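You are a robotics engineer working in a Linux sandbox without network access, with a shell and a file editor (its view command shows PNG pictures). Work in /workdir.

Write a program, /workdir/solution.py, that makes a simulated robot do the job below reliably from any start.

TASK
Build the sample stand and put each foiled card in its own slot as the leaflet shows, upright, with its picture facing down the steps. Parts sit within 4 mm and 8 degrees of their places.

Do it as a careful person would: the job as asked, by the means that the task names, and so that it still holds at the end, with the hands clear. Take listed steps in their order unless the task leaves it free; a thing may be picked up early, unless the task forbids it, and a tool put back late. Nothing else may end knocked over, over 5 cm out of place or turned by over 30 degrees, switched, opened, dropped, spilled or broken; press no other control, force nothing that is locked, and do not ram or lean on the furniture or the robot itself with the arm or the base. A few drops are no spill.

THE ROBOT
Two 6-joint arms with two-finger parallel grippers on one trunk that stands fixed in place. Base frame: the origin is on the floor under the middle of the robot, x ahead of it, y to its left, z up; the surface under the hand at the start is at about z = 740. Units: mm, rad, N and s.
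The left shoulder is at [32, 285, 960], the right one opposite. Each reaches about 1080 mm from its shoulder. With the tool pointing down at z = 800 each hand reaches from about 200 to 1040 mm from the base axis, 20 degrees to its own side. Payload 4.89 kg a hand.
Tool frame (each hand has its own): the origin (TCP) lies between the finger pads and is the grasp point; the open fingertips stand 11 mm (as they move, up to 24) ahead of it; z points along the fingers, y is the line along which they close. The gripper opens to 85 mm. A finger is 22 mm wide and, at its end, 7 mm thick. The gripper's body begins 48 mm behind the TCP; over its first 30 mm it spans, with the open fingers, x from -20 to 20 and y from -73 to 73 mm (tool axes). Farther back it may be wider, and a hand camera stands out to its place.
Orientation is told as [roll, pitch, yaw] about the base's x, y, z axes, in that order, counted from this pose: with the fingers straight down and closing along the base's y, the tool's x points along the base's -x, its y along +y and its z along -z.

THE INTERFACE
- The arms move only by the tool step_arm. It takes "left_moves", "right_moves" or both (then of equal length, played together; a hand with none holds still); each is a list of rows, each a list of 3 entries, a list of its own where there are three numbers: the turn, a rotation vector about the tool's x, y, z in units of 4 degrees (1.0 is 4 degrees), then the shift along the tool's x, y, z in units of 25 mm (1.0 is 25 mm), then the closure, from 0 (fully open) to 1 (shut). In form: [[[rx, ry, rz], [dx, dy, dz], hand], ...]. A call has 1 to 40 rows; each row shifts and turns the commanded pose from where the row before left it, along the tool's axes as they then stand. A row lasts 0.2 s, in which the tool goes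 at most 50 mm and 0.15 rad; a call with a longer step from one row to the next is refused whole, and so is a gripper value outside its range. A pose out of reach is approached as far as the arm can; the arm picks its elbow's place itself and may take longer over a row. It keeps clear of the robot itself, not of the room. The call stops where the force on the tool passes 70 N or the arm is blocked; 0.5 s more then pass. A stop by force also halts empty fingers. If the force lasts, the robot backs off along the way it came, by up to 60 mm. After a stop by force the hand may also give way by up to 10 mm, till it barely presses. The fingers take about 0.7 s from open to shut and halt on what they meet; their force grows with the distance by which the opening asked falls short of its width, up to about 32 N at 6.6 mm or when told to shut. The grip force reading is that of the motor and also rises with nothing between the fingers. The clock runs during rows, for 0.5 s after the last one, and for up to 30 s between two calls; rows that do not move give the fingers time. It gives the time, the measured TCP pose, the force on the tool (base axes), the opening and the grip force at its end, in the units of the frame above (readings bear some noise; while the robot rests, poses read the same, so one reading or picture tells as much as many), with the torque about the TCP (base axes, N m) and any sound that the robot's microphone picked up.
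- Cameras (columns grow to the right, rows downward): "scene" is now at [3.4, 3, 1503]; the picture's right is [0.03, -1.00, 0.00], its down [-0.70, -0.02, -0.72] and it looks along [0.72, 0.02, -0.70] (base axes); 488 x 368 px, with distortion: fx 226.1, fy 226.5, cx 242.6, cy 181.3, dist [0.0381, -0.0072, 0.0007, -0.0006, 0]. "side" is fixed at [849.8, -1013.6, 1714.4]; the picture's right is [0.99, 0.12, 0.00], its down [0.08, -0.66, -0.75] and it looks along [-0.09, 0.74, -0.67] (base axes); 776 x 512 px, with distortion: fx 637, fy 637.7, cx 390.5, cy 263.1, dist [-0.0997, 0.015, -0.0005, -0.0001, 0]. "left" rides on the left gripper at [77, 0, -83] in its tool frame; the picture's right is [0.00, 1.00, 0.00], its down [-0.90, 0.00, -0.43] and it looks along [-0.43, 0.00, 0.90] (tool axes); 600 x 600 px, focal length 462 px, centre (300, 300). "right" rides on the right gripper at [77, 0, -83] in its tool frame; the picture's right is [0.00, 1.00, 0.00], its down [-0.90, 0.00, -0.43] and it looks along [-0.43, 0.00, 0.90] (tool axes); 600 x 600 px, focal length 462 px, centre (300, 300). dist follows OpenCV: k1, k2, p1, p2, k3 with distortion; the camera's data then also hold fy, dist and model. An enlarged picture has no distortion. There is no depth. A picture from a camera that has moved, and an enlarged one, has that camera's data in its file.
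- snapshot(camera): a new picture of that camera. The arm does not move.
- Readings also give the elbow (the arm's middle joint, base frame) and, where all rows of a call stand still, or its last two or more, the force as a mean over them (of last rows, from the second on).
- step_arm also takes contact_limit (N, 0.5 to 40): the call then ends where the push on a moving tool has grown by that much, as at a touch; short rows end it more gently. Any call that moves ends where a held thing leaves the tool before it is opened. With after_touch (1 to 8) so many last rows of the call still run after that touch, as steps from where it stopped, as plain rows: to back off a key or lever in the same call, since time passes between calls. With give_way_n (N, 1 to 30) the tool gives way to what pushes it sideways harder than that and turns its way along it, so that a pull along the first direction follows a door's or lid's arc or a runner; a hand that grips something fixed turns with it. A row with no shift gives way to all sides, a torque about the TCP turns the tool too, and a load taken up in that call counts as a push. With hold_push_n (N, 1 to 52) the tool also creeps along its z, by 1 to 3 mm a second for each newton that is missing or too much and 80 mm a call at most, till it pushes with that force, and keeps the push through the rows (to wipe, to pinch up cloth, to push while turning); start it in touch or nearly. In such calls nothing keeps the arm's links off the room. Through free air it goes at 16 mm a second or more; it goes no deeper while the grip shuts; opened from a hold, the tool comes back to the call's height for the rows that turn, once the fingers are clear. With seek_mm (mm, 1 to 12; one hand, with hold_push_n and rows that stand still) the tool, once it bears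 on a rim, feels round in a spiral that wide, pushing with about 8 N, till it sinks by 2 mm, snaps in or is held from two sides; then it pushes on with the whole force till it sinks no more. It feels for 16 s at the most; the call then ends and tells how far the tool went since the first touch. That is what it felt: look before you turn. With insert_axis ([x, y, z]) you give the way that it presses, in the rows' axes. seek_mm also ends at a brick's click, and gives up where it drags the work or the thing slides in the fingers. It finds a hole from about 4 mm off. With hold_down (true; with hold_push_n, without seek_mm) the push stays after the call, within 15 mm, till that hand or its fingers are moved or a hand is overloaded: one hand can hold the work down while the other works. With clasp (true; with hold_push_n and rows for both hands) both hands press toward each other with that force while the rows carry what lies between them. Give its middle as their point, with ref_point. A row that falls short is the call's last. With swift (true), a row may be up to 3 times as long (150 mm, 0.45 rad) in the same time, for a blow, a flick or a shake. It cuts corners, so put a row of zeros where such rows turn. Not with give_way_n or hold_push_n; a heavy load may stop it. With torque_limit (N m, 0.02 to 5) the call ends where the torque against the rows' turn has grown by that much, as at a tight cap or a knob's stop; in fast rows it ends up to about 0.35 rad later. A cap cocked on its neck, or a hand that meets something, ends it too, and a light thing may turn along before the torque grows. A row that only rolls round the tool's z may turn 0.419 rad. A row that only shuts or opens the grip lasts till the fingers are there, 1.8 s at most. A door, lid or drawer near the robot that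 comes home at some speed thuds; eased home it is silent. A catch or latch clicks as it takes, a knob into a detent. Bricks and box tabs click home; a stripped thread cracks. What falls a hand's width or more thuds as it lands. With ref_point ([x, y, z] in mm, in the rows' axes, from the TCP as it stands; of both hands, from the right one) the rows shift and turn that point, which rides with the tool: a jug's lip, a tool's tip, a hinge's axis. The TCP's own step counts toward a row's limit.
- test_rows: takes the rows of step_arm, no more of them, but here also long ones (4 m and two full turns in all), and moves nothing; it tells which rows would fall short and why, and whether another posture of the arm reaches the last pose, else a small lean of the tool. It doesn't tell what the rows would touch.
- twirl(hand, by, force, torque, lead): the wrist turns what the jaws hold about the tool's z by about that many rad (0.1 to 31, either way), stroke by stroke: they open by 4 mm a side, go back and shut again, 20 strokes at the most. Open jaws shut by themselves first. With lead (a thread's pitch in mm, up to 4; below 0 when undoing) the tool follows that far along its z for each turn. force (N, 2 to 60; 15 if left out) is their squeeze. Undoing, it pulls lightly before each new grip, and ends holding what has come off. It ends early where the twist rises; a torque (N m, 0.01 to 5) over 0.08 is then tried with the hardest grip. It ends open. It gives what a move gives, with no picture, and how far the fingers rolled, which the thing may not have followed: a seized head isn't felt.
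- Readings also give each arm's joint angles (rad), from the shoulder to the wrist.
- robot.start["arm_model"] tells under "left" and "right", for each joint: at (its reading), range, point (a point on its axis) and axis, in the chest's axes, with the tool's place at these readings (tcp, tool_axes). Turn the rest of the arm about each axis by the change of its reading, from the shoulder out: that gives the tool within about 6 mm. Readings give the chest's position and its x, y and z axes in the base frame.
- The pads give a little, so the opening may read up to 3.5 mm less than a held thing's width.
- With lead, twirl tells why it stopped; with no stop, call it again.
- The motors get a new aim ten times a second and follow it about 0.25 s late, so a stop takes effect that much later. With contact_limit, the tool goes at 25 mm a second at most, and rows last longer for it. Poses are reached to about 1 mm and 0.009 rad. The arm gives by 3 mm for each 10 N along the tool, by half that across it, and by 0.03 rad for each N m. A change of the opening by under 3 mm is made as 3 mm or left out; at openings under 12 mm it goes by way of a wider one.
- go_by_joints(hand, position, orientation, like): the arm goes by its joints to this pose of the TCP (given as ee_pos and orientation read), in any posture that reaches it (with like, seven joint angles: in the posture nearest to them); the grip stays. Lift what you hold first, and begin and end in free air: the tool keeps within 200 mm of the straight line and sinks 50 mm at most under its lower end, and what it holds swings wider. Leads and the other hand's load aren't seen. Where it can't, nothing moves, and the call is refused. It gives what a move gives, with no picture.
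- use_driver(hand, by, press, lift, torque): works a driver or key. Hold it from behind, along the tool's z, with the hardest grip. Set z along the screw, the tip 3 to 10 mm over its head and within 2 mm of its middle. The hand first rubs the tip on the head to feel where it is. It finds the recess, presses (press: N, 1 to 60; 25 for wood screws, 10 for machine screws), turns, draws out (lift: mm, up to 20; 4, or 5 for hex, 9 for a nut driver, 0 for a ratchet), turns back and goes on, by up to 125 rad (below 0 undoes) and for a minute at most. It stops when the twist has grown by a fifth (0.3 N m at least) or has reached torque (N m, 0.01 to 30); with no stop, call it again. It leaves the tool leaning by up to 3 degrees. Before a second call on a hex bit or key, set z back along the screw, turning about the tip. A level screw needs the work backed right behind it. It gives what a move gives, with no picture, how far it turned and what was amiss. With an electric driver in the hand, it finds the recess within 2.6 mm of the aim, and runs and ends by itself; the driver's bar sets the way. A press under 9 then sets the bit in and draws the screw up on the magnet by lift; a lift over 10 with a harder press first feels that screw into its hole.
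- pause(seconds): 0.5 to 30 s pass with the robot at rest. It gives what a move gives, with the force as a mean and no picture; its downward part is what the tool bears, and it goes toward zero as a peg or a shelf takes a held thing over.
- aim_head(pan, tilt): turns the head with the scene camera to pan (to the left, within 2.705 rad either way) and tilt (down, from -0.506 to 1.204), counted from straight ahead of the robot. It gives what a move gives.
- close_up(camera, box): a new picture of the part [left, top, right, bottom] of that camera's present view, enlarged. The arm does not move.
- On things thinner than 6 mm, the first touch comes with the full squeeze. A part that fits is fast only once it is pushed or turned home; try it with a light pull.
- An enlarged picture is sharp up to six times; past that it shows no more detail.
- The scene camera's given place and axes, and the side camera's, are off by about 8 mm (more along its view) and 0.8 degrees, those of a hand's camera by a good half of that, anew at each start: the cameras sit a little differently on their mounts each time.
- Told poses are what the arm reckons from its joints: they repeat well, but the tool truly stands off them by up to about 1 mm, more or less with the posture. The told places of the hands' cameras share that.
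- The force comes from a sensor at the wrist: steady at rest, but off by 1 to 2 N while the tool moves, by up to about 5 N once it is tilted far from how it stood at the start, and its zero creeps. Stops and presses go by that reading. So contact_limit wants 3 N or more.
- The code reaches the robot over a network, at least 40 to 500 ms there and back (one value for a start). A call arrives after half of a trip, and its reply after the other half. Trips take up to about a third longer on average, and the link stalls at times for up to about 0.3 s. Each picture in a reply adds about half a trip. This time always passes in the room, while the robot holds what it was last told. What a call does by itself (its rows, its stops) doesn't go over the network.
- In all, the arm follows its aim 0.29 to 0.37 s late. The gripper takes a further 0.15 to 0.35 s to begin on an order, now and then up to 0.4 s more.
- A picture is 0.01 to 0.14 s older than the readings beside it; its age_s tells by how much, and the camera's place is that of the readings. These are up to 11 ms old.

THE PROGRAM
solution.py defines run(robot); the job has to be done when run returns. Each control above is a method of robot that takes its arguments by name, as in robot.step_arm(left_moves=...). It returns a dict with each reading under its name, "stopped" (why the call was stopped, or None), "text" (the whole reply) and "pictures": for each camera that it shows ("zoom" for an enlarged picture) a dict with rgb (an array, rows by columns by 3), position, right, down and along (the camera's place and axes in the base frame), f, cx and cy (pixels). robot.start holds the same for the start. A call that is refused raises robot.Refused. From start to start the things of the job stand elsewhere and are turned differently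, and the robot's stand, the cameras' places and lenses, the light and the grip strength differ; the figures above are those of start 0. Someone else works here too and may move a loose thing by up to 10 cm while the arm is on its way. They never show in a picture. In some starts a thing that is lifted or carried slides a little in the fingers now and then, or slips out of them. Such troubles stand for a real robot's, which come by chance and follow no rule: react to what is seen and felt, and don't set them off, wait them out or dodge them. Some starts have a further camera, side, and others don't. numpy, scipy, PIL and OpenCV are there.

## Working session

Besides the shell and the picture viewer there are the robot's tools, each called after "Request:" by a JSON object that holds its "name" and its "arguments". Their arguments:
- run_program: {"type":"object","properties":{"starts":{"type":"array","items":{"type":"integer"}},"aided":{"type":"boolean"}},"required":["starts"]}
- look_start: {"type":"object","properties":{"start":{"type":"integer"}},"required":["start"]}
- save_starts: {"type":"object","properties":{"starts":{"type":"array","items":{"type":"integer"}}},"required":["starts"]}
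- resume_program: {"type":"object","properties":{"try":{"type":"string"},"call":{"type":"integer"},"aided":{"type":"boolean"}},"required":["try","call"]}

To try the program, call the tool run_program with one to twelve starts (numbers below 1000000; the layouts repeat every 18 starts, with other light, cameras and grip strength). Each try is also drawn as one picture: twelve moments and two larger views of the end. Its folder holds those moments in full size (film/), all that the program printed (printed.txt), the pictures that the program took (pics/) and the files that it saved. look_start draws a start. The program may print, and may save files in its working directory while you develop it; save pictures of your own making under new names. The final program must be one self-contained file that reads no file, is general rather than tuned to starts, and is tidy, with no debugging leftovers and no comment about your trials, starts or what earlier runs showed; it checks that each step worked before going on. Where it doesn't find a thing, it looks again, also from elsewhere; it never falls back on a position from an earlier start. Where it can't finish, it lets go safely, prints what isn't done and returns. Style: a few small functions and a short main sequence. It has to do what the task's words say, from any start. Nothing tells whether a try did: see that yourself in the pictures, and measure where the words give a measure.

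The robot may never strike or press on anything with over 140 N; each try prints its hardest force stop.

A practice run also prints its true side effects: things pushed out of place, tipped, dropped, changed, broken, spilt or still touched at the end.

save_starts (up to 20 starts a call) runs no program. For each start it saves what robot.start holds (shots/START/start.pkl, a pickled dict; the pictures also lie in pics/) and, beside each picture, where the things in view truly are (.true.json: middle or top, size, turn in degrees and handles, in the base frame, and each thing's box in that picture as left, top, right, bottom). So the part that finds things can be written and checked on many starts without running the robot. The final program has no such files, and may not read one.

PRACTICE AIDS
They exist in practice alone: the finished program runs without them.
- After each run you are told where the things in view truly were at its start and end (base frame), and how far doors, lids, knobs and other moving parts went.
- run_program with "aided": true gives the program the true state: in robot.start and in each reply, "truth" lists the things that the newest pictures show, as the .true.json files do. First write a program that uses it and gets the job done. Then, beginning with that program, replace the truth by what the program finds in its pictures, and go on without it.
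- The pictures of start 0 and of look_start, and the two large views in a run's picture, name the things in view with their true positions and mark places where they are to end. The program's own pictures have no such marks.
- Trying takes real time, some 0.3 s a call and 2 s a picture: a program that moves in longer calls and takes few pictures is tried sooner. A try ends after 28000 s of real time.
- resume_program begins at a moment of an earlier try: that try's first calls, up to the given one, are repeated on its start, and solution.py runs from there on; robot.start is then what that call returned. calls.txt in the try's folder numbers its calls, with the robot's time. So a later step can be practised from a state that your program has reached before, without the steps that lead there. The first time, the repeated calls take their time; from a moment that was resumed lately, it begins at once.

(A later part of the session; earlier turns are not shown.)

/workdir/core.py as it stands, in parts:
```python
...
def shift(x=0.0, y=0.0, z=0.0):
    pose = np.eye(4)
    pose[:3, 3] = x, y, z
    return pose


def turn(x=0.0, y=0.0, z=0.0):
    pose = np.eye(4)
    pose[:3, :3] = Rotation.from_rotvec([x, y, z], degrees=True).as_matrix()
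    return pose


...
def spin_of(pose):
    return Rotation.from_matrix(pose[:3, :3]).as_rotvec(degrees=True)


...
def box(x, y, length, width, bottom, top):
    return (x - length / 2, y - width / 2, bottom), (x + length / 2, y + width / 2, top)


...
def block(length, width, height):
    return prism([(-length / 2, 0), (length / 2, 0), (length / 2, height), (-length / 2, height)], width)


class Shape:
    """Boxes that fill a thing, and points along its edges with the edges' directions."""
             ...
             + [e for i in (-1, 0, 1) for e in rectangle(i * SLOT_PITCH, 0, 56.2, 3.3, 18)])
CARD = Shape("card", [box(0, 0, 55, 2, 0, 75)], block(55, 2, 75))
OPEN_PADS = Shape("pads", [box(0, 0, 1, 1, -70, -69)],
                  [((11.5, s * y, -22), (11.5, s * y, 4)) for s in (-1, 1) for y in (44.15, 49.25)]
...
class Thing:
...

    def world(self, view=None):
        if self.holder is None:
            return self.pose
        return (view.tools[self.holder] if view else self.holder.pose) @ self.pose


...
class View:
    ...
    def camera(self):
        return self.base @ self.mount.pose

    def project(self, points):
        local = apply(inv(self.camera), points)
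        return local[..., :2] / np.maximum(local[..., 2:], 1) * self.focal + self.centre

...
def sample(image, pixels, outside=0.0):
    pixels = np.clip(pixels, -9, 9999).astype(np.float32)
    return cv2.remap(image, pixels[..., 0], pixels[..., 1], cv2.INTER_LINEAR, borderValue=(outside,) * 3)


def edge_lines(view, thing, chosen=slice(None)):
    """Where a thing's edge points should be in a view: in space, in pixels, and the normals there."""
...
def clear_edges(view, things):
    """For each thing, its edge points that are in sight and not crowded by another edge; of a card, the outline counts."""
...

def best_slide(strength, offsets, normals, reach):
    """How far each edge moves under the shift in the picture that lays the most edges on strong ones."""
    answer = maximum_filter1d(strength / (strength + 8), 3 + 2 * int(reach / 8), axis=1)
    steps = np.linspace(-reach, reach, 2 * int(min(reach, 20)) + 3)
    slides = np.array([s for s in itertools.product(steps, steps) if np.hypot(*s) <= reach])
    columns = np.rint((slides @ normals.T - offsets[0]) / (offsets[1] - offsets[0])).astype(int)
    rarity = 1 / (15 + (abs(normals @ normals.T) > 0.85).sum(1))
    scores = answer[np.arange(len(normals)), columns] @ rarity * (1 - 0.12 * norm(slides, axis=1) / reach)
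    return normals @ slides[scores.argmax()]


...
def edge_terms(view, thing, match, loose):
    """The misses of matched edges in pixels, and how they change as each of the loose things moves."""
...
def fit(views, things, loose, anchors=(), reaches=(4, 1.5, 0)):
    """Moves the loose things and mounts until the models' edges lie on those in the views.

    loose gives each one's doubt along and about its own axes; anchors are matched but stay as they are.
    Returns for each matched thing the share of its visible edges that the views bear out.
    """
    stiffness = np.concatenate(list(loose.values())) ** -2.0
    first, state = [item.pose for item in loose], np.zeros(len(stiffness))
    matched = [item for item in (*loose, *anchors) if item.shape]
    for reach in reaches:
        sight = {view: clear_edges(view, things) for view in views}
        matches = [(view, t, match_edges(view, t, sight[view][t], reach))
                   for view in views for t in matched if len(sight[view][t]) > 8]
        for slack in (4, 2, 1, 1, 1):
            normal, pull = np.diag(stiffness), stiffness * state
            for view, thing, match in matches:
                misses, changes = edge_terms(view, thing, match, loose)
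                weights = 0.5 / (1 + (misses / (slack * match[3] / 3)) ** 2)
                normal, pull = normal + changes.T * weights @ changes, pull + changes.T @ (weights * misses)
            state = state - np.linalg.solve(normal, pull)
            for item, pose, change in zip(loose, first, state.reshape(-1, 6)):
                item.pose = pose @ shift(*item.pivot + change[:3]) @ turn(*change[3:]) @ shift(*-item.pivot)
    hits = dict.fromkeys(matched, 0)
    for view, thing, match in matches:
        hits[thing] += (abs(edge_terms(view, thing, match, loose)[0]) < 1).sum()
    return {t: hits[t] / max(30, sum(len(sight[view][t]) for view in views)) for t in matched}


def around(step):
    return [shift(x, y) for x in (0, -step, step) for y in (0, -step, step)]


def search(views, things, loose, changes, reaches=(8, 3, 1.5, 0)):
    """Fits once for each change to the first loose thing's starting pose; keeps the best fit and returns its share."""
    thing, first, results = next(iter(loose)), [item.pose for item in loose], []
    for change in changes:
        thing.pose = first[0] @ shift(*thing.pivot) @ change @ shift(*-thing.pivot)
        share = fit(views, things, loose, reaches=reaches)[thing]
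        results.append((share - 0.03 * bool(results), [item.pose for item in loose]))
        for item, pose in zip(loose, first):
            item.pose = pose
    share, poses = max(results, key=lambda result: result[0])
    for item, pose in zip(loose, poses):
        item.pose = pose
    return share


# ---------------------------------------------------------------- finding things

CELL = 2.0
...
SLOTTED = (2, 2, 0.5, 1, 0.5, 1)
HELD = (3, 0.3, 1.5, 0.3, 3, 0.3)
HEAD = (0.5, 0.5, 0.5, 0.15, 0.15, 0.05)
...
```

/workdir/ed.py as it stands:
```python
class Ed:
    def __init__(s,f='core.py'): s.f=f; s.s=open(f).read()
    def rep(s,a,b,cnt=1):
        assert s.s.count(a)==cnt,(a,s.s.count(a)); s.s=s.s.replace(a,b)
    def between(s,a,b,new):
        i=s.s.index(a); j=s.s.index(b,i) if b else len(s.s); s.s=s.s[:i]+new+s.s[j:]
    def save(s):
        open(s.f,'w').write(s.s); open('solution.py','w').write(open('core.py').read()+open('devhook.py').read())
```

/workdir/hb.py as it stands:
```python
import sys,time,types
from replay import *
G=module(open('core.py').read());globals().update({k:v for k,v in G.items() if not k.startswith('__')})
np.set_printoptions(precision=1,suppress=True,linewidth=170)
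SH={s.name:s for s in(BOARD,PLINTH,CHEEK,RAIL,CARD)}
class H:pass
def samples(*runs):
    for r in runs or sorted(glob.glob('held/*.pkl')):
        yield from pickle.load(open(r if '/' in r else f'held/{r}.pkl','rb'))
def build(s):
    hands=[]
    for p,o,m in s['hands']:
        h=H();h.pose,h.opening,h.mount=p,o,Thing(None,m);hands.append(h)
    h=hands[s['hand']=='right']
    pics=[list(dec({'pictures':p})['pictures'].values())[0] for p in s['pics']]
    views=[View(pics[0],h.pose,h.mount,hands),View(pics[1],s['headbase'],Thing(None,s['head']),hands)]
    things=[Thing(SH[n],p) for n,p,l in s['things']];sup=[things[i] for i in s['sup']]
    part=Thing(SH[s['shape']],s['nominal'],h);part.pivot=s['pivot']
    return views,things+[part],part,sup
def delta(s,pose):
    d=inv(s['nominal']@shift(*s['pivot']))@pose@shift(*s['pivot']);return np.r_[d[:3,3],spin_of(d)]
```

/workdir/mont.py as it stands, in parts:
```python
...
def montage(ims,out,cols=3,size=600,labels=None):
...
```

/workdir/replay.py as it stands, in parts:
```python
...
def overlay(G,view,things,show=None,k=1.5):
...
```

View /workdir/pics/m.png

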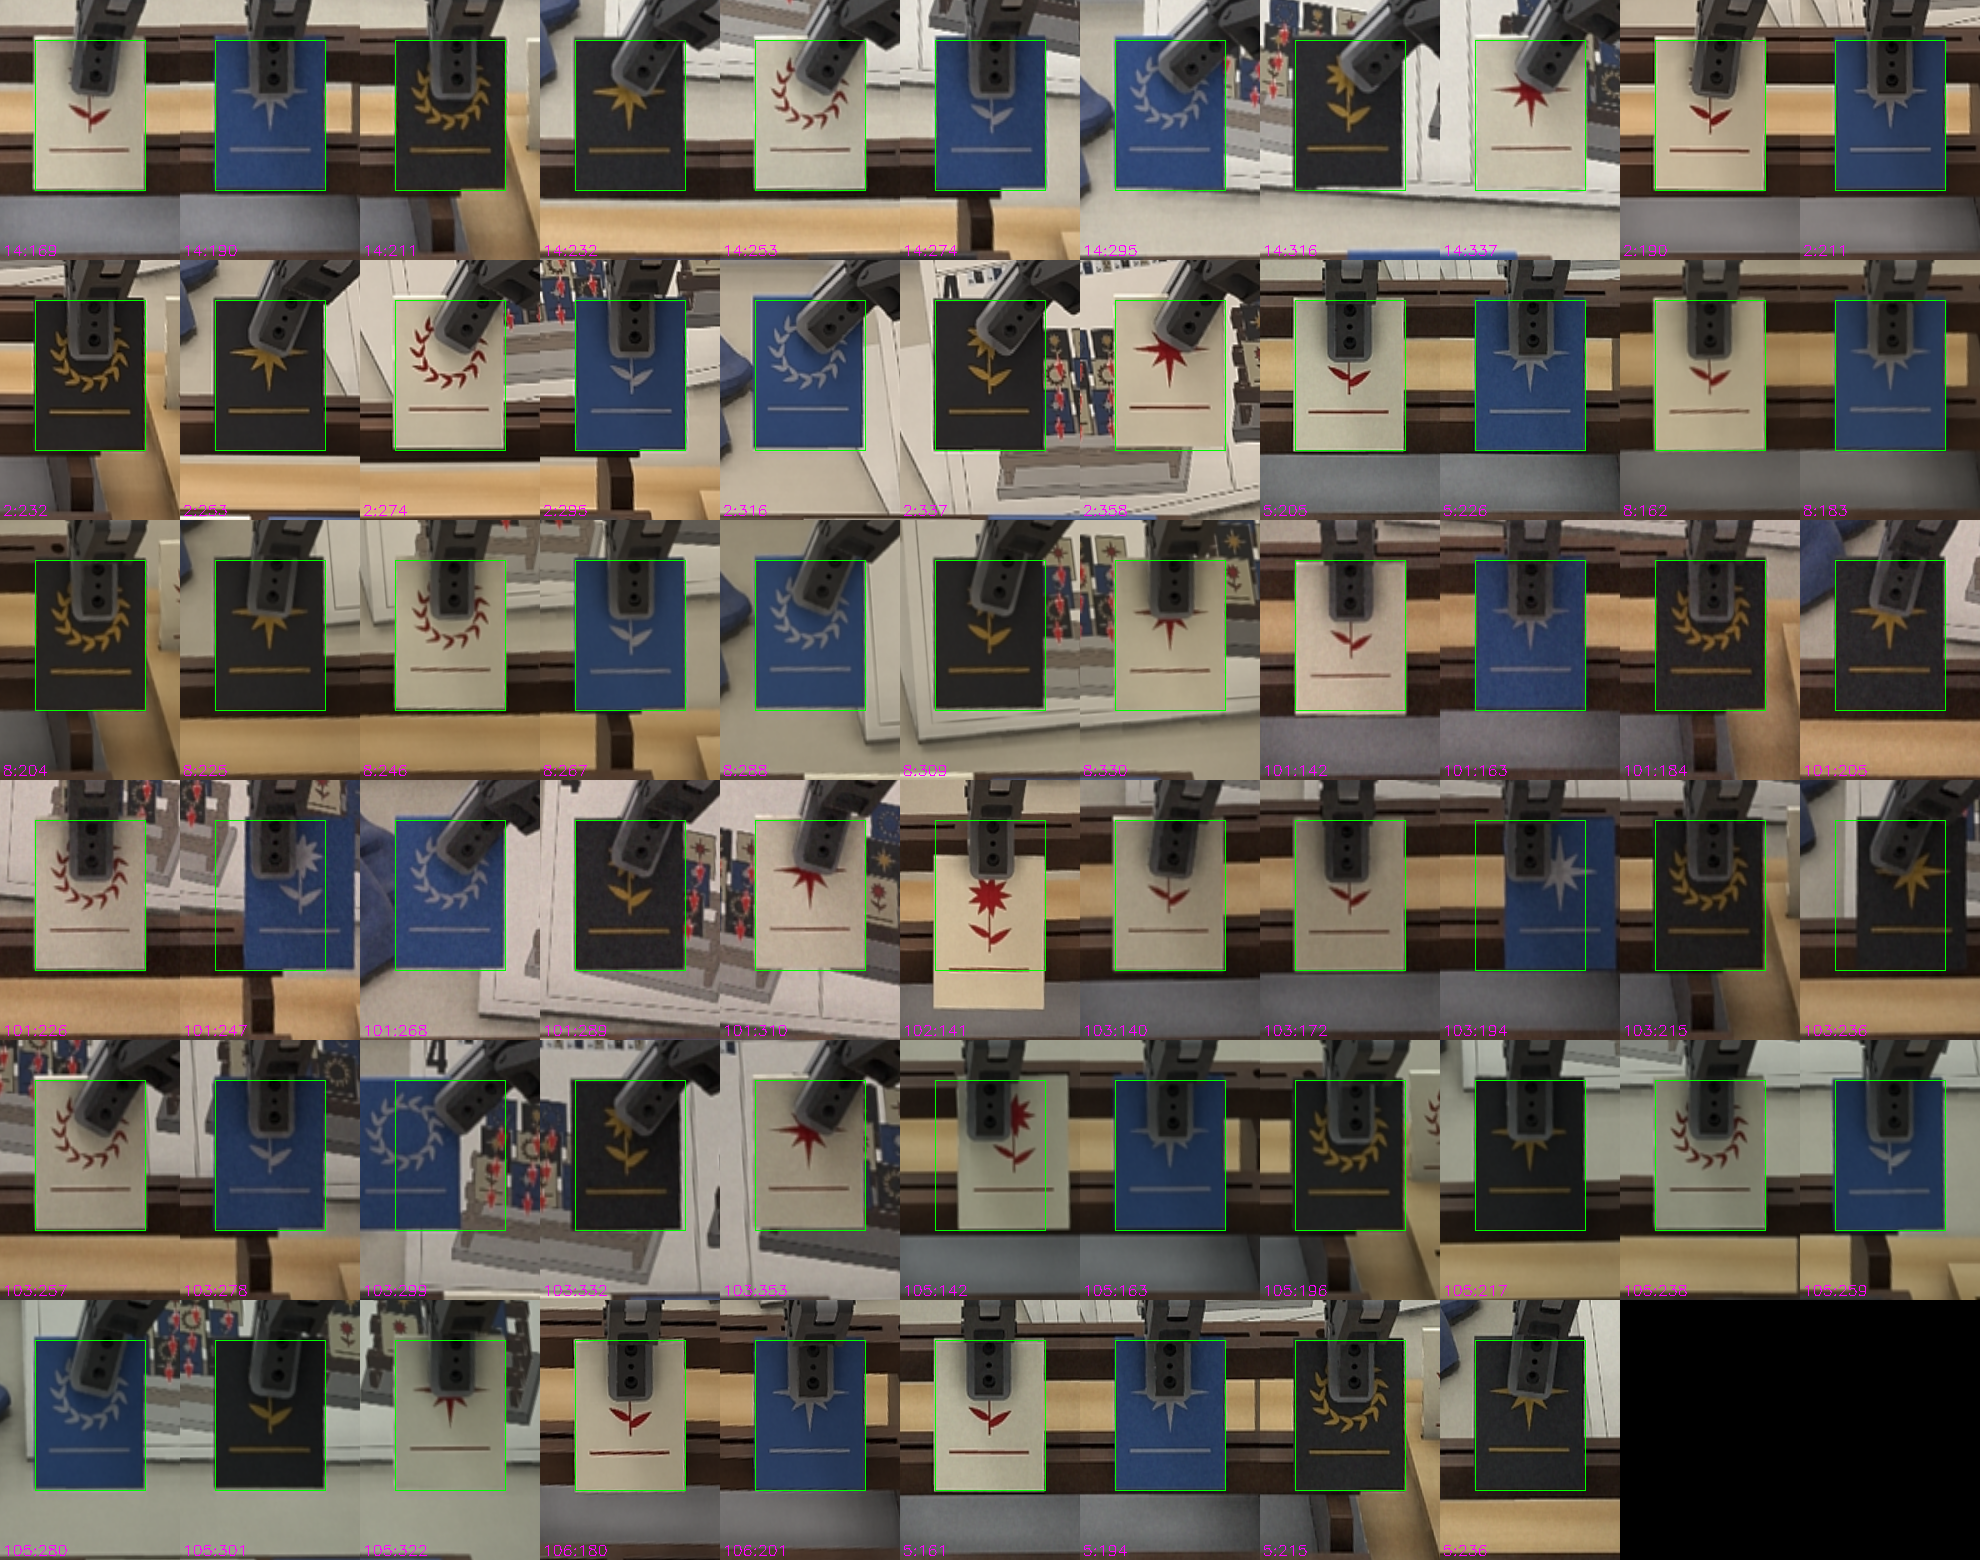

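```bash
cd /workdir && python3 - <<'E'
from ed import Ed
e=Ed()
e.rep('''CARD = Shape("card", [box(0, 0, 55, 2, 0, 75)], block(55, 2, 75))''',
'''CARD = Shape("card", [box(0, 0, 55, 2, 0, 75)],
             block(55, 2, 75) + [((-20, 1, z), (20, 1, z)) for z in (18.6, 20.8)])   # with the foiled underline''')
e.rep('''    def world(self, view=None):''','''    def moved(self, pose, change):
        return pose @ shift(*self.pivot) @ change @ shift(*-self.pivot)

    def world(self, view=None):''')
e.rep('item.pose = pose @ shift(*item.pivot + change[:3]) @ turn(*change[3:]) @ shift(*-item.pivot)','item.pose = item.moved(pose, shift(*change[:3]) @ turn(*change[3:]))')
e.rep('thing.pose = first[0] @ shift(*thing.pivot) @ change @ shift(*-thing.pivot)','thing.pose = thing.moved(first[0], change)')
e.rep('''    rarity = 1 / (15 + (abs(normals @ normals.T) > 0.85).sum(1))
    scores = answer[np.arange(len(normals)), columns] @ rarity * (1''','''    scores = answer[np.arange(len(normals)), columns] @ rarity(normals) * (1''')
e.rep('''def best_slide(''','''def rarity(normals):
    """Weights for edge points that give each direction of edge about the same say."""
    return 1 / (15 + (abs(normals @ normals.T) > 0.85).sum(1))


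def best_slide(''')
e.rep('''# ---------------------------------------------------------------- finding things
''','''def find_slide(views, things, part):
    """Tries every way that a held part can have slid and turned in the fingers, and keeps the best borne out."""
    slides = np.mgrid[-18:19:1.5, 0:1, -36:7:1.5].reshape(3, -1).T
    pitches = np.arange(-7, 8) * min(3, 250 / part.shape.size[0])
    first, scores = part.pose, np.zeros((len(pitches), len(slides)))
    for view in views:
        part.pose = first
        chosen = clear_edges(view, things)[part]
        blur = view.focal / norm(part.world()[:3, 3] - view.camera[:3, 3])
        smooth = cv2.GaussianBlur(view.image, (0, 0), 0.8 * blur)
        slopes = [cv2.Sobel(smooth, -1, *order, scale=blur / 4) for order in ((1, 0), (0, 1))]
        for k, pitch in enumerate(pitches if len(chosen) else ()):
            part.pose = part.moved(first, turn(y=pitch))
            points, _, normals = edge_lines(view, part, chosen)
            pixels = view.project(points + (slides @ part.world()[:3, :3].T)[:, None])
            strength = norm(sum(sample(slope, pixels) * normals[:, [i]] for i, slope in enumerate(slopes)), axis=2)
            scores[k] += strength / (strength + 12) @ rarity(normals)
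    k, i = np.unravel_index((scores * (1 - norm(slides, axis=1) / 600)).argmax(), scores.shape)
    part.pose = part.moved(first, turn(y=pitches[k]) @ shift(*slides[i]))
    return scores


# ---------------------------------------------------------------- finding things
''')
e.rep('HELD = (3, 0.3, 1.5, 0.3, 3, 0.3)','HELD = (3, 0.01, 3, 0.01, 3, 0.01)')
e.save()
E
cat > th3.py <<'E'
from hb import *
rng=np.random.default_rng(0);t0=time.time();bad=[];N={}
mode=sys.argv[1]
for s in samples():
    if s['n']>s['picked']+8:continue
    views,things,part,sup=build(s)
    find_slide(views,things,part);sh=fit(views,things,{part:HELD},reaches=(2.5,1.2,0))[part];d0=delta(s,part.pose);p0=part.pose
    ref=delta(s,s['after'])
    tag='%s:%d %s'%(s['run'][4:],s['n'],s['shape']);N[s['shape']]=N.get(s['shape'],0)+1
    if abs(d0-ref).max()>1.5 or abs(d0).max()>3 or sh<.6: print(tag,s['first'],'%.2f'%sh,d0,'old',ref,flush=True)
    if mode=='p':
        ch=shift(rng.uniform(-12,12),0,rng.uniform(-3,30 if s['shape']!='rail' else 12))@turn(y=rng.uniform(-1,1)*(6 if s['shape']=='rail' else 15))
        part.pose=part.moved(p0,ch)
        find_slide(views,things,part);sh=fit(views,things,{part:HELD},reaches=(2.5,1.2,0))[part];d1=delta(s,part.pose)
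        if abs(d1-d0).max()>1: print('    PERT',tag,'%.2f'%sh,d1-d0,'from',ch[:3,3],spin_of(ch)[1].round(1),flush=True)
print(N,time.time()-t0)
E
python3 th3.py p
```

```text
start14:33 cheek True 0.51 [-0.8 -0.   0.5 -0.   1.7  0. ] old [-0.4 -0.   0.6 -0.1  0.2  0.2]
    PERT start14:33 cheek 0.53 [ 0.2 -0.   0.2 -0.  -1.4  0. ] from [3.3 0.  5.9] -13.8
start14:37 cheek False 0.57 [-0.4 -0.   0.4 -0.   0.4  0. ] old [ 0.2  0.   0.4 -0.2 -0.   0.2]
    PERT start14:37 cheek 0.30 [  0.5  -0.  -10.6  -0.    9.4   0. ] from [-11.6   0.   23.8] 12.4
start14:54 cheek True 0.72 [-1.4 -0.   3.   0.  -6.3  0. ] old [-0.3 -0.1 -1.4  0.2  1.3 -0. ]
    PERT start14:54 cheek 0.61 [-0.5  0.   4.6 -0.   0.1  0. ] from [ 2.6  0.  21.1] 1.3
start14:58 cheek False 0.49 [-4.3 -0.   1.2  0.  -5.7  0. ] old [-0.1 -0.1 -1.9  0.3  1.7 -0. ]
    PERT start14:58 cheek 0.41 [-1.2 -0.  10.1 -0.  -2.7  0. ] from [10.4  0.  23.9] -14.9
    PERT start14:152 rail 0.37 [18.7  0.   5.2 -0.   6.   0. ] from [11.5  0.   7.3] 1.8
start14:295 card True 0.82 [ 0.3  0.   0.9 -0.  -0.1 -0. ] old [-1.8  0.1  0.9 -0.2 -0.1 -0.1]
start14:299 card False 0.83 [ 0.8  0.   0.9 -0.  -0.1 -0. ] old [-0.9  0.1  0.9 -0.1 -0.1 -0.1]
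start14:316 card True 0.88 [ 1.3  0.   1.2  0.   0.  -0. ] old [-0.5  0.1  1.2 -0.   0.2 -0. ]
start14:320 card False 0.81 [ 1.9  0.   0.   0.  -0.1 -0. ] old [ 0.1  0.1  1.3 -0.  -0.2 -0. ]
    PERT start14:320 card 0.91 [-0.1  0.   1.3  0.  -0.1 -0. ] from [-1.8  0.  17.5] 14.9
start14:337 card True 0.65 [-0.4  0.   0.9  0.  -0.5 -0. ] old [ 0.5  0.2 -0.2  0.1  1.1 -0.1]
    PERT start14:337 card 0.54 [ 3.7  0.   2.3  0.   6.5 -0. ] from [10.8  0.  12.2] 7.7
    PERT start14:341 card 0.43 [ 6.7  0.   1.7  0.   8.1 -0. ] from [-0.1  0.  14.5] 8.6
start2:33 cheek True 0.53 [ 0.7  0.   0.2  0.   2.1 -0. ] old [ 0.6  0.1  1.8 -0.2 -0.  -0.1]
    PERT start2:33 cheek 0.47 [ 0.3  0.   0.2  0.  -1.5 -0. ] from [-2.   0.  21.2] 6.3
start2:37 cheek False 0.57 [ 0.5  0.   0.5 -0.   1.7 -0. ] old [ 1.   0.1  2.  -0.2 -0.4 -0.1]
    PERT start2:37 cheek 0.27 [ 5.7 -0.  -6.   0.  16.4 -0. ] from [10.4  0.   0.8] 6.9
start2:93 cheek True 0.75 [-0.9  0.   0.7  0.  -1.3 -0. ] old [ 0.1  0.1 -1.3 -0.1  1.1  0. ]
    PERT start2:93 cheek 0.32 [ 14.9  -0.   27.9  -0.  -12.9   0. ] from [10.3  0.  28.9] -14.6
start2:97 cheek False 0.53 [-3.7 -0.  -0.8  0.  -4.4  0. ] old [ 0.   0.1 -1.8 -0.3  1.7  0. ]
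    PERT start2:97 cheek 0.39 [ 0.1  0.   6.7 -0.   2.3  0. ] from [ 8.7  0.  29.4] 13.7
    PERT start2:274 card 0.29 [10.5  0.  -2.4  0.  12.8  0. ] from [11.   0.   9.2] 1.6
start2:316 card True 0.72 [ 1.3 -0.   1.3 -0.   0.2  0. ] old [-0.3 -0.2  1.1  0.1  0.1 -0. ]
start2:320 card False 0.64 [ 1.5  0.  -0.2  0.   0.3  0. ] old [-0.6 -0.2  0.9  0.4  0.   0. ]
start2:337 card True 0.87 [ 0.9 -0.  -0.  -0.   0.   0. ] old [-0.8 -0.3  0.5  0.2  0.2 -0.1]
start2:341 card False 0.90 [ 1.1 -0.  -1.  -0.  -0.   0. ] old [-0.5 -0.3 -0.1  0.1  0.1 -0.2]
start5:33 cheek True 0.83 [-0.1  0.  -1.  -0.  -0.4 -0. ] old [ 0.2  0.1  0.1 -0.2 -2.1  0. ]
    PERT start5:33 cheek 0.85 [-0.1 -0.   1.4 -0.  -1.3  0. ] from [ 9.2  0.  13.9] -4.7
start5:37 cheek False 0.86 [-0.1  0.  -1.1 -0.  -0.3 -0. ] old [ 0.1  0.1  0.3 -0.4 -1.9 -0. ]
    PERT start5:37 cheek 0.83 [-0.1  0.   2.2 -0.  -2.2  0. ] from [11.9  0.   7.4] -9.5
start5:105 cheek True 0.74 [ 0.9  0.  -2.  -0.   2.2 -0. ] old [ 0.4  0.2  0.4 -0.2  0.8  0. ]
    PERT start5:105 cheek 0.54 [-1.8  0.  10.6 -0.  -7.4 -0. ] from [ 9.1  0.  23.8] 5.0
    PERT start5:109 cheek 0.79 [-0.5  0.   1.5  0.  -1.7 -0. ] from [11.   0.  27.5] 7.4
start8:33 cheek True 0.65 [ 0.2  0.  -1.4  0.   0.8 -0. ] old [-0.8  0.3  0.3 -0.3 -0.4  0.2]
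    PERT start8:33 cheek 0.30 [-11.   -0.    4.    0.  -22.2  -0. ] from [-7.7  0.   9.8] -13.1
start8:37 cheek False 0.74 [ 0.2  0.  -1.4 -0.   0.8 -0. ] old [-0.9  0.3  0.5 -0.3 -0.4  0. ]
start8:54 cheek True 0.84 [ 1.  -0.  -2.5 -0.   1.8  0. ] old [ 0.2  0.2  0.2 -0.2 -0.6  0.2]
    PERT start8:54 cheek 0.77 [-0.6  0.   2.4 -0.  -1.3  0. ] from [ 9.   0.  12.6] 12.4
start8:58 cheek False 0.77 [ 0.5  0.  -2.4 -0.   2.6 -0. ] old [ 0.3  0.1  0.  -0.4  0.5  0.2]
    PERT start8:58 cheek 0.73 [ 0.2  0.   2.9 -0.  -3.  -0. ] from [ 6.4  0.  27.2] -11.2
start8:129 rail True 0.83 [13.2  0.  -6.8 -0.   0.1  0. ] old [ 5.1  0.1 -5.7 -0.1 -0.2  0.1]
start8:133 rail False 0.81 [13.1  0.  -6.6 -0.   0.2  0. ] old [ 5.2  0.  -5.9 -0.2 -0.3  0.1]
start101:34 cheek True 0.48 [-7.8  0.  -0.4 -0.  -8.7 -0. ] old [ 0.5 -0.  -7.3 -0.1  2.9 -0. ]
    PERT start101:34 cheek 0.82 [ 8.3  0.  -3.6  0.   8.4 -0. ] from [-1.8  0.  16.3] -11.3
start101:38 cheek False 0.41 [-10.4   0.    0.   -0.  -10.   -0. ] old [ 1.  -0.  -8.6  0.   3.8 -0. ]
    PERT start101:59 cheek 0.83 [-0.2  0.   0.9 -0.  -1.1  0. ] from [ 5.1  0.  15.8] 9.8
start101:103 rail False 0.82 [ 0.6  0.  -1.2 -0.   0.3 -0. ] old [-0.1  0.1  0.4 -0.5  0.3 -0. ]
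    PERT start101:184 card 0.38 [ -9.6   0.   13.8   0.  -29.6   0. ] from [ 6.9  0.  15.4] -8.3
start101:247 card True 0.75 [-14.9  -0.    0.3  -0.   -0.5   0. ] old [-15.3   0.2   0.9  -0.2  -0.4   0.2]
start101:251 card False 0.67 [-14.7  -0.   -0.7  -0.    0.    0. ] old [-15.1   0.2  -1.1  -0.6  -0.2   0.2]
start101:268 card True 0.55 [ 6.3 -0.   3.3 -0.   6.5 -0. ] old [-0.7  0.3  0.8 -0.4 -0.3 -0. ]
    PERT start101:268 card 0.84 [-5.9 -0.  -2.6 -0.  -6.9 -0. ] from [ 7.7  0.  16.3] -0.7
start101:272 card False 0.51 [ 5.1 -0.   4.7 -0.   7.8 -0. ] old [-0.7  0.4  0.7 -0.5 -0.4  0.1]
    PERT start101:272 card 0.83 [-4.8  0.  -4.1 -0.  -8.2 -0. ] from [-5.9  0.  -0.6] -14.5
    PERT start102:33 cheek 0.72 [-0.2  0.   0.5  0.  -1.1 -0. ] from [ 0.5  0.  11.1] -13.8
    PERT start102:37 cheek 0.73 [ 1.9  0.   0.  -0.  -0.  -0. ] from [-7.3  0.  28.2] -10.1
start102:56 cheek True 0.64 [-0.7  0.   1.9  0.  -6.5 -0. ] old [ 0.7 -0.  -2.1  0.1  2.1 -0.1]
    PERT start102:56 cheek 0.49 [-1.9  0.  10.5  0.  -2.7 -0. ] from [ 8.4  0.  24.1] -3.3
start102:60 cheek False 0.55 [-5.6  0.  -0.8  0.  -4.6 -0. ] old [  0.8   0.1 -10.2   0.2   4.3   0.1]
    PERT start102:60 cheek 0.47 [ 4.5  0.  -3.6  0.   6.7 -0. ] from [-0.8  0.  24.2] 5.4
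start102:141 card True 0.86 [  0.6  -0.  -19.1  -0.   -0.3  -0. ] old [ 1.  -0.  -0.9 -0.4  0.1 -0.1]
start102:145 card False 0.85 [  0.8   0.  -17.3  -0.   -0.3   0. ] old [ 0.7  0.3 -0.6 -0.3 -0.4 -0.1]
    PERT start102:145 card 0.53 [-0.2  0.  18.6 -0.  -0.1 -0. ] from [ 5.2  0.  29.4] 2.2
    PERT start103:34 cheek 0.49 [ 2.5  0.  -4.2  0.   2.1 -0. ] from [11.6  0.  24.6] 8.3
    PERT start103:38 cheek 0.46 [30.  -0.  19.4  0.   6.9  0. ] from [ 9.3  0.  17.8] -4.3
start103:55 cheek True 0.51 [ 2.1  0.  -0.9 -0.  -5.5 -0. ] old [ 1.   0.  -1.9  0.1  1.8 -0.1]
    PERT start103:55 cheek 0.49 [-2.9  0.   9.2  0.  -3.4 -0. ] from [0.7 0.  4.5] 8.3
start103:59 cheek False 0.53 [-5.7  0.   1.   0.  -4.  -0. ] old [ 0.9  0.1 -1.8  0.   1.8  0. ]
    PERT start103:59 cheek 0.76 [ 5.7 -0.   0.3 -0.   4.4  0. ] from [-7.9  0.  16. ] 1.1
start103:119 rail True 0.83 [ 3.2  0.  -0.5 -0.  -0.2  0. ] old [ 0.6  0.1 -0.5 -0.5 -0.2  0. ]
    PERT start103:119 rail 0.38 [ 0.3  0.  12.4 -0.   7.8 -0. ] from [-6.5  0.   7.4] 2.3
    PERT start103:123 rail 0.38 [ 1.1  0.  11.  -0.   7.8 -0. ] from [-7.3  0.  11.6] 2.1
start103:194 card True 0.68 [-14.7   0.    0.1  -0.    0.3  -0. ] old [-15.4   0.2   0.6  -0.3   0.4   0. ]
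start103:198 card False 0.76 [-14.9  -0.   -0.2  -0.    0.1  -0. ] old [-15.5   0.3   0.3  -0.4   0.4  -0. ]
start103:236 card True 0.75 [-10.8   0.    0.3  -0.   -0.5  -0. ] old [-12.    0.1   0.9  -0.1  -0.2  -0.3]
start103:240 card False 0.72 [-10.7   0.    0.5  -0.   -0.9  -0. ] old [-11.8   0.4  -5.   -0.2  -0.3   0.2]
    PERT start103:261 card 0.45 [11.1 -0.  -0.8 -0.  11.5  0. ] from [-2.4  0.   6.7] -6.7
start103:299 card True 0.60 [ 7.3 -0.   0.5 -0.   2.3  0. ] old [-0.3  0.3  0.8 -0.7  1.5  0.5]
    PERT start103:299 card 0.73 [15.3  0.   0.  -0.  -2.1 -0. ] from [1.4 0.  9.8] 3.7
start103:303 card False 0.68 [ 9.8 -0.   0.3 -0.   1.9  0. ] old [ 5.7  0.4 -1.5 -0.8 -1.2  0.6]
    PERT start103:303 card 0.72 [13.5  0.   1.2 -0.  -1.5 -0. ] from [2.2 0.  8.2] -5.9
start103:332 card True 0.49 [ 4.6 -0.  -0.7 -0.   9.2 -0. ] old [ 0.9  0.4 -0.1 -0.4  0.1  0.1]
    PERT start103:332 card 0.79 [-2.5  0.   0.4 -0.  -9.2 -0. ] from [ 1.1  0.  17.2] 3.3
start103:336 card False 0.51 [ 4.3  0.  -0.8  0.   9.5 -0. ] old [ 1.4  0.5 -5.5 -0.3  0.6  0.3]
    PERT start103:336 card 0.75 [-1.5  0.   0.3  0.  -9.2 -0. ] from [-2.8  0.  15.7] 14.6
start103:353 card True 0.69 [ 0.8  0.   1.1  0.  -0.2 -0. ] old [-0.9  0.4  1.6 -0.4 -0.   0. ]
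    PERT start103:353 card 0.55 [ 4.9  0.  -0.   0.   4.  -0. ] from [-1.7  0.  24.8] -12.6
    PERT start105:33 cheek 0.48 [ -9.3   0.   -1.2  -0.  -22.9   0. ] from [-11.7   0.   12.9] -9.5
    PERT start105:37 cheek 0.29 [24.6 -0.  24.9  0.  21.1 -0. ] from [11.3  0.  26.6] 13.8
    PERT start105:57 cheek 0.82 [-0.   0.  -1.3 -0.  -0.2 -0. ] from [ 2.5  0.  14. ] 10.0
start105:61 cheek False 0.76 [ 0.3 -0.  -2.5 -0.   2.8  0. ] old [ 0.6  0.1 -4.8  0.1  4.2  0.1]
    PERT start105:61 cheek 0.79 [ 0.4 -0.  -1.6  0.   0.8  0. ] from [3.7 0.  5.2] 13.0
start105:142 card True 0.75 [-11.4  -0.    0.5  -0.    0.   -0. ] old [-12.    0.   -2.7  -0.2   0.2  -0.4]
start105:146 card False 0.72 [-11.2  -0.    0.2  -0.    0.1  -0. ] old [-11.9  -0.   -0.2  -0.    0.4  -0.7]
start106:34 cheek True 0.57 [-1.1  0.   2.1  0.  -1.3 -0. ] old [-0.7  0.   0.6 -0.3 -0.6 -0.2]
    PERT start106:34 cheek 0.24 [ 8.5 -0.   4.9  0.  19.1  0. ] from [-10.    0.    7.7] 12.8
    PERT start106:57 cheek 0.80 [-0.4  0.   2.8  0.  -1.8 -0. ] from [ 6.1  0.  13. ] 6.3
start106:61 cheek False 0.76 [-0.1 -0.   0.3  0.  -0.1  0. ] old [ 0.3  0.  -2.   0.3  2.2 -0. ]
    PERT start106:61 cheek 0.43 [ 13.9  -0.   29.2   0.  -19.6   0. ] from [-4.4  0.  26.4] -7.0
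start106:205 card False 0.85 [ 0.4 -0.   0.1  0.   0.1  0. ] old [ 0.3  1.5  2.3  0.5 -0.  -0.7]
    PERT start5:34 cheek 0.33 [-19.1   0.   23.1  -0.  -26.8  -0. ] from [-5.4  0.  28. ] -14.2
    PERT start5:57 cheek 0.41 [ -0.2   0.    5.2   0.  -12.2  -0. ] from [ 0.6  0.  12.3] -8.3
    PERT start5:61 cheek 0.79 [ 0.3  0.   2.3  0.  -3.4 -0. ] from [6.2 0.  0.9] -7.6
    PERT start5:219 card 0.25 [ -3.5  -0.   20.5  -0.  -20.    0. ] from [-11.3   0.   19. ] -8.4
{'cheek': 40, 'rail': 60, 'card': 128} 248.47145223617554
```

```bash
cd /workdir && python3 - <<'E'
from ed import Ed
e=Ed()
e.between('def find_slide(','# ---------------------------------------------------------------- finding things','')
e.between('    hits = dict.fromkeys(matched, 0)','def around(','''    hits, totals = dict.fromkeys(matched, 0), dict.fromkeys(matched, 0)
    for view, thing, match in matches:
        chosen = sight[view][thing]
        weights = rarity(edge_lines(view, thing, chosen)[2])
        hits[thing] += weights @ np.isin(chosen, match[0][abs(edge_terms(view, thing, match, loose)[0]) < 1])
        totals[thing] += weights.sum()
    return {t: hits[t] / max(0.8, totals[t]) for t in matched}


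''')
e.rep('''LENGTHWISE = [shift(x) for x in (0, -13, 13)]   # starting poses for search()
''','''LENGTHWISE = [shift(x) for x in (0, -13, 13)]   # starting poses for search()
SLID = [shift(z=-z) for z in range(0, 36, 7)] + [shift(-9), shift(9), turn(y=-8), turn(y=8)]
''')
e.save()
E
cat > th3.py <<'E'
from hb import *
rng=np.random.default_rng(0);t0=time.time();bad=[];N={}
mode=sys.argv[1]
def loc(views,things,part): return search(views,things,{part:HELD},SLID,(5,2,0))
for s in samples():
    if s['n']>s['picked']+8 or not s['first']:continue
    if len(sys.argv)>2 and s['shape'] not in sys.argv[2]:continue
    views,things,part,sup=build(s)
    ref=delta(s,s['after'])
    if s['shape']=='card' and (abs(ref[0])>8 or s['n']==299): part.pose=part.pose@shift(22 if s['n']==299 else ref[0])
    sh=loc(views,things,part);d0=delta(s,part.pose);p0=part.pose
    tag='%s:%d %s'%(s['run'][9:],s['n'],s['shape']);N.setdefault(s['shape'],[]).append(sh)
    if abs(d0-ref).max()>2.3 or abs(d0[2:]).max()>3 or sh<.55: print(tag,'%.2f'%sh,d0[[0,2,4]],'old',ref[[0,2,4]],flush=True)
    if mode=='p':
        ch=shift(rng.uniform(-3,3),0,rng.uniform(5,30 if s['shape']!='rail' else 12))@turn(y=rng.uniform(-1,1)*(3 if s['shape']=='rail' else 5))
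        part.pose=part.moved(p0,ch)
        sh1=loc(views,things,part);d1=delta(s,part.pose)
        if abs(d1-d0).max()>1.5: print('    PERT',tag,'%.2f %.2f'%(sh,sh1),(d1-d0)[[0,2,4]],'from',ch[[0,2],3],spin_of(ch)[1].round(1),flush=True)
print({k:(len(v),np.percentile(v,[0,10,50]).round(2).tolist()) for k,v in N.items()},time.time()-t0)
E
python3 th3.py p
```

```text
14:33 cheek 0.46 [-0.6  0.7  0.3] old [-0.4  0.6  0.2]
    PERT 14:33 cheek 0.46 0.47 [ 1.7  1.9 -3. ] from [ 0.8 11.7] -4.6
    PERT 14:54 cheek 0.84 0.72 [-0.4 -0.2  2.1] from [-2.9 25.3] 4.1
14:148 rail 0.51 [-8.8 -0.2  0.1] old [ 1.3 -0.9  0. ]
    PERT 14:148 rail 0.51 0.48 [ 2.6  0.  -0. ] from [2.1 5.2] 1.4
14:337 card 0.54 [ 0.7  0.4 -0.2] old [ 0.5 -0.2  1.1]
2:33 cheek 0.53 [-0.1  2.1  0.2] old [ 0.6  1.8 -0. ]
    PERT 2:93 cheek 0.84 0.79 [ 0.7 -1.6  1.3] from [ 2.3 10.7] 1.2
    PERT 5:161 rail 0.90 0.50 [ 0.2 -2.6  2. ] from [ 2.2 11.9] 2.7
8:33 cheek 0.63 [ 1.9 -1.7  0.7] old [-0.8  0.3 -0.4]
    PERT 8:33 cheek 0.63 0.64 [-1.4 -0.4  1.8] from [ 0.2 16.1] 4.3
8:129 rail 0.59 [10.4 -6.6 -0.1] old [ 5.1 -5.7 -0.2]
101:34 cheek 0.88 [ 0.7 -6.1  1.3] old [ 0.5 -7.3  2.9]
102:141 card 0.82 [  0.6 -19.   -0.3] old [ 1.  -0.9  0.1]
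103:119 rail 0.65 [ 9.9 -0.5 -0.2] old [ 0.6 -0.5 -0.2]
103:299 card 0.76 [22.6 -0.5  0.1] old [-0.3  0.8  1.5]
    PERT 103:332 card 0.82 0.53 [ 0.6 -0.9 -3.8] from [ 0.9 27.8] -4.3
105:142 card 0.74 [-11.4   0.7  -0. ] old [-12.   -2.7   0.2]
    PERT 106:57 cheek 0.86 0.84 [ 0.3 -1.6  0.8] from [ 2.6 22.1] 3.2
5:34 cheek 0.69 [-0.1 -1.2  0.6] old [ 0.3 -0.5 -1.9]
{'cheek': (20, [0.46, 0.57, 0.84]), 'rail': (30, [0.51, 0.68, 0.82]), 'card': (64, [0.54, 0.71, 0.81])} 373.3261089324951
```

```bash
cd /workdir && cat > th4.py <<'E'
from hb import *
ims=[];names=[]
for s in samples('008_start14','008_start8','010_start103'):
    tag='%s:%d'%(s['run'][9:],s['n'])
    if s['shape']=='rail': print(tag,delta(s,s['after'])[[0,2,4]])
    if tag not in ('14:148','8:129','103:119'):continue
    views,things,part,sup=build(s)
    print([round(search(views,things,{part:HELD},[shift(x)],(5,2,0)),2) for x in (0,)],delta(s,part.pose)[[0,2,4]])
    part.pose=s['nominal'];search(views,things,{part:HELD},SLID,(5,2,0))
    for v in views: ims.append(overlay(G,v,things,[part]));names.append(tag)
montage(ims[0::2]+ims[1::2],'pics/m.png',3,660,names[0::2]*2)
E
python3 th4.py
```

```text
14:76 [ 0.2 -0.4 -0.2]
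14:80 [ 0.4 -0.6 -0.2]
14:115 [ 0.4  1.  -0.1]
14:119 [ 0.4  1.  -0.1]
14:148 [ 1.3 -0.9  0. ]
[np.float64(0.51)] [ 0.7 -0.3  0.1]
14:152 [ 1.3 -1.   0.1]
8:75 [-0.1  0.3  0.3]
8:79 [ 0.3 -0.1  0.4]
8:96 [ 0.4  0.5 -0. ]
8:100 [0.2 0.3 0.2]
8:129 [ 5.1 -5.7 -0.2]
[np.float64(0.55)] [ 4.5 -6.7  0.1]
8:133 [ 5.2 -5.9 -0.3]
8:141 [12.3 -6.8 -0.3]
8:145 [12.  -6.5 -0.2]
103:76 [ 0.4  0.4 -0.3]
103:80 [ 0.2  0.4 -0.2]
103:98 [ 1.  -0.1 -0.2]
103:102 [ 0.7  0.1 -0.1]
103:119 [ 0.6 -0.5 -0.2]
[np.float64(0.61)] [ 0.7 -0.5 -0.2]
103:123 [ 0.5 -0.5 -0.2]
```

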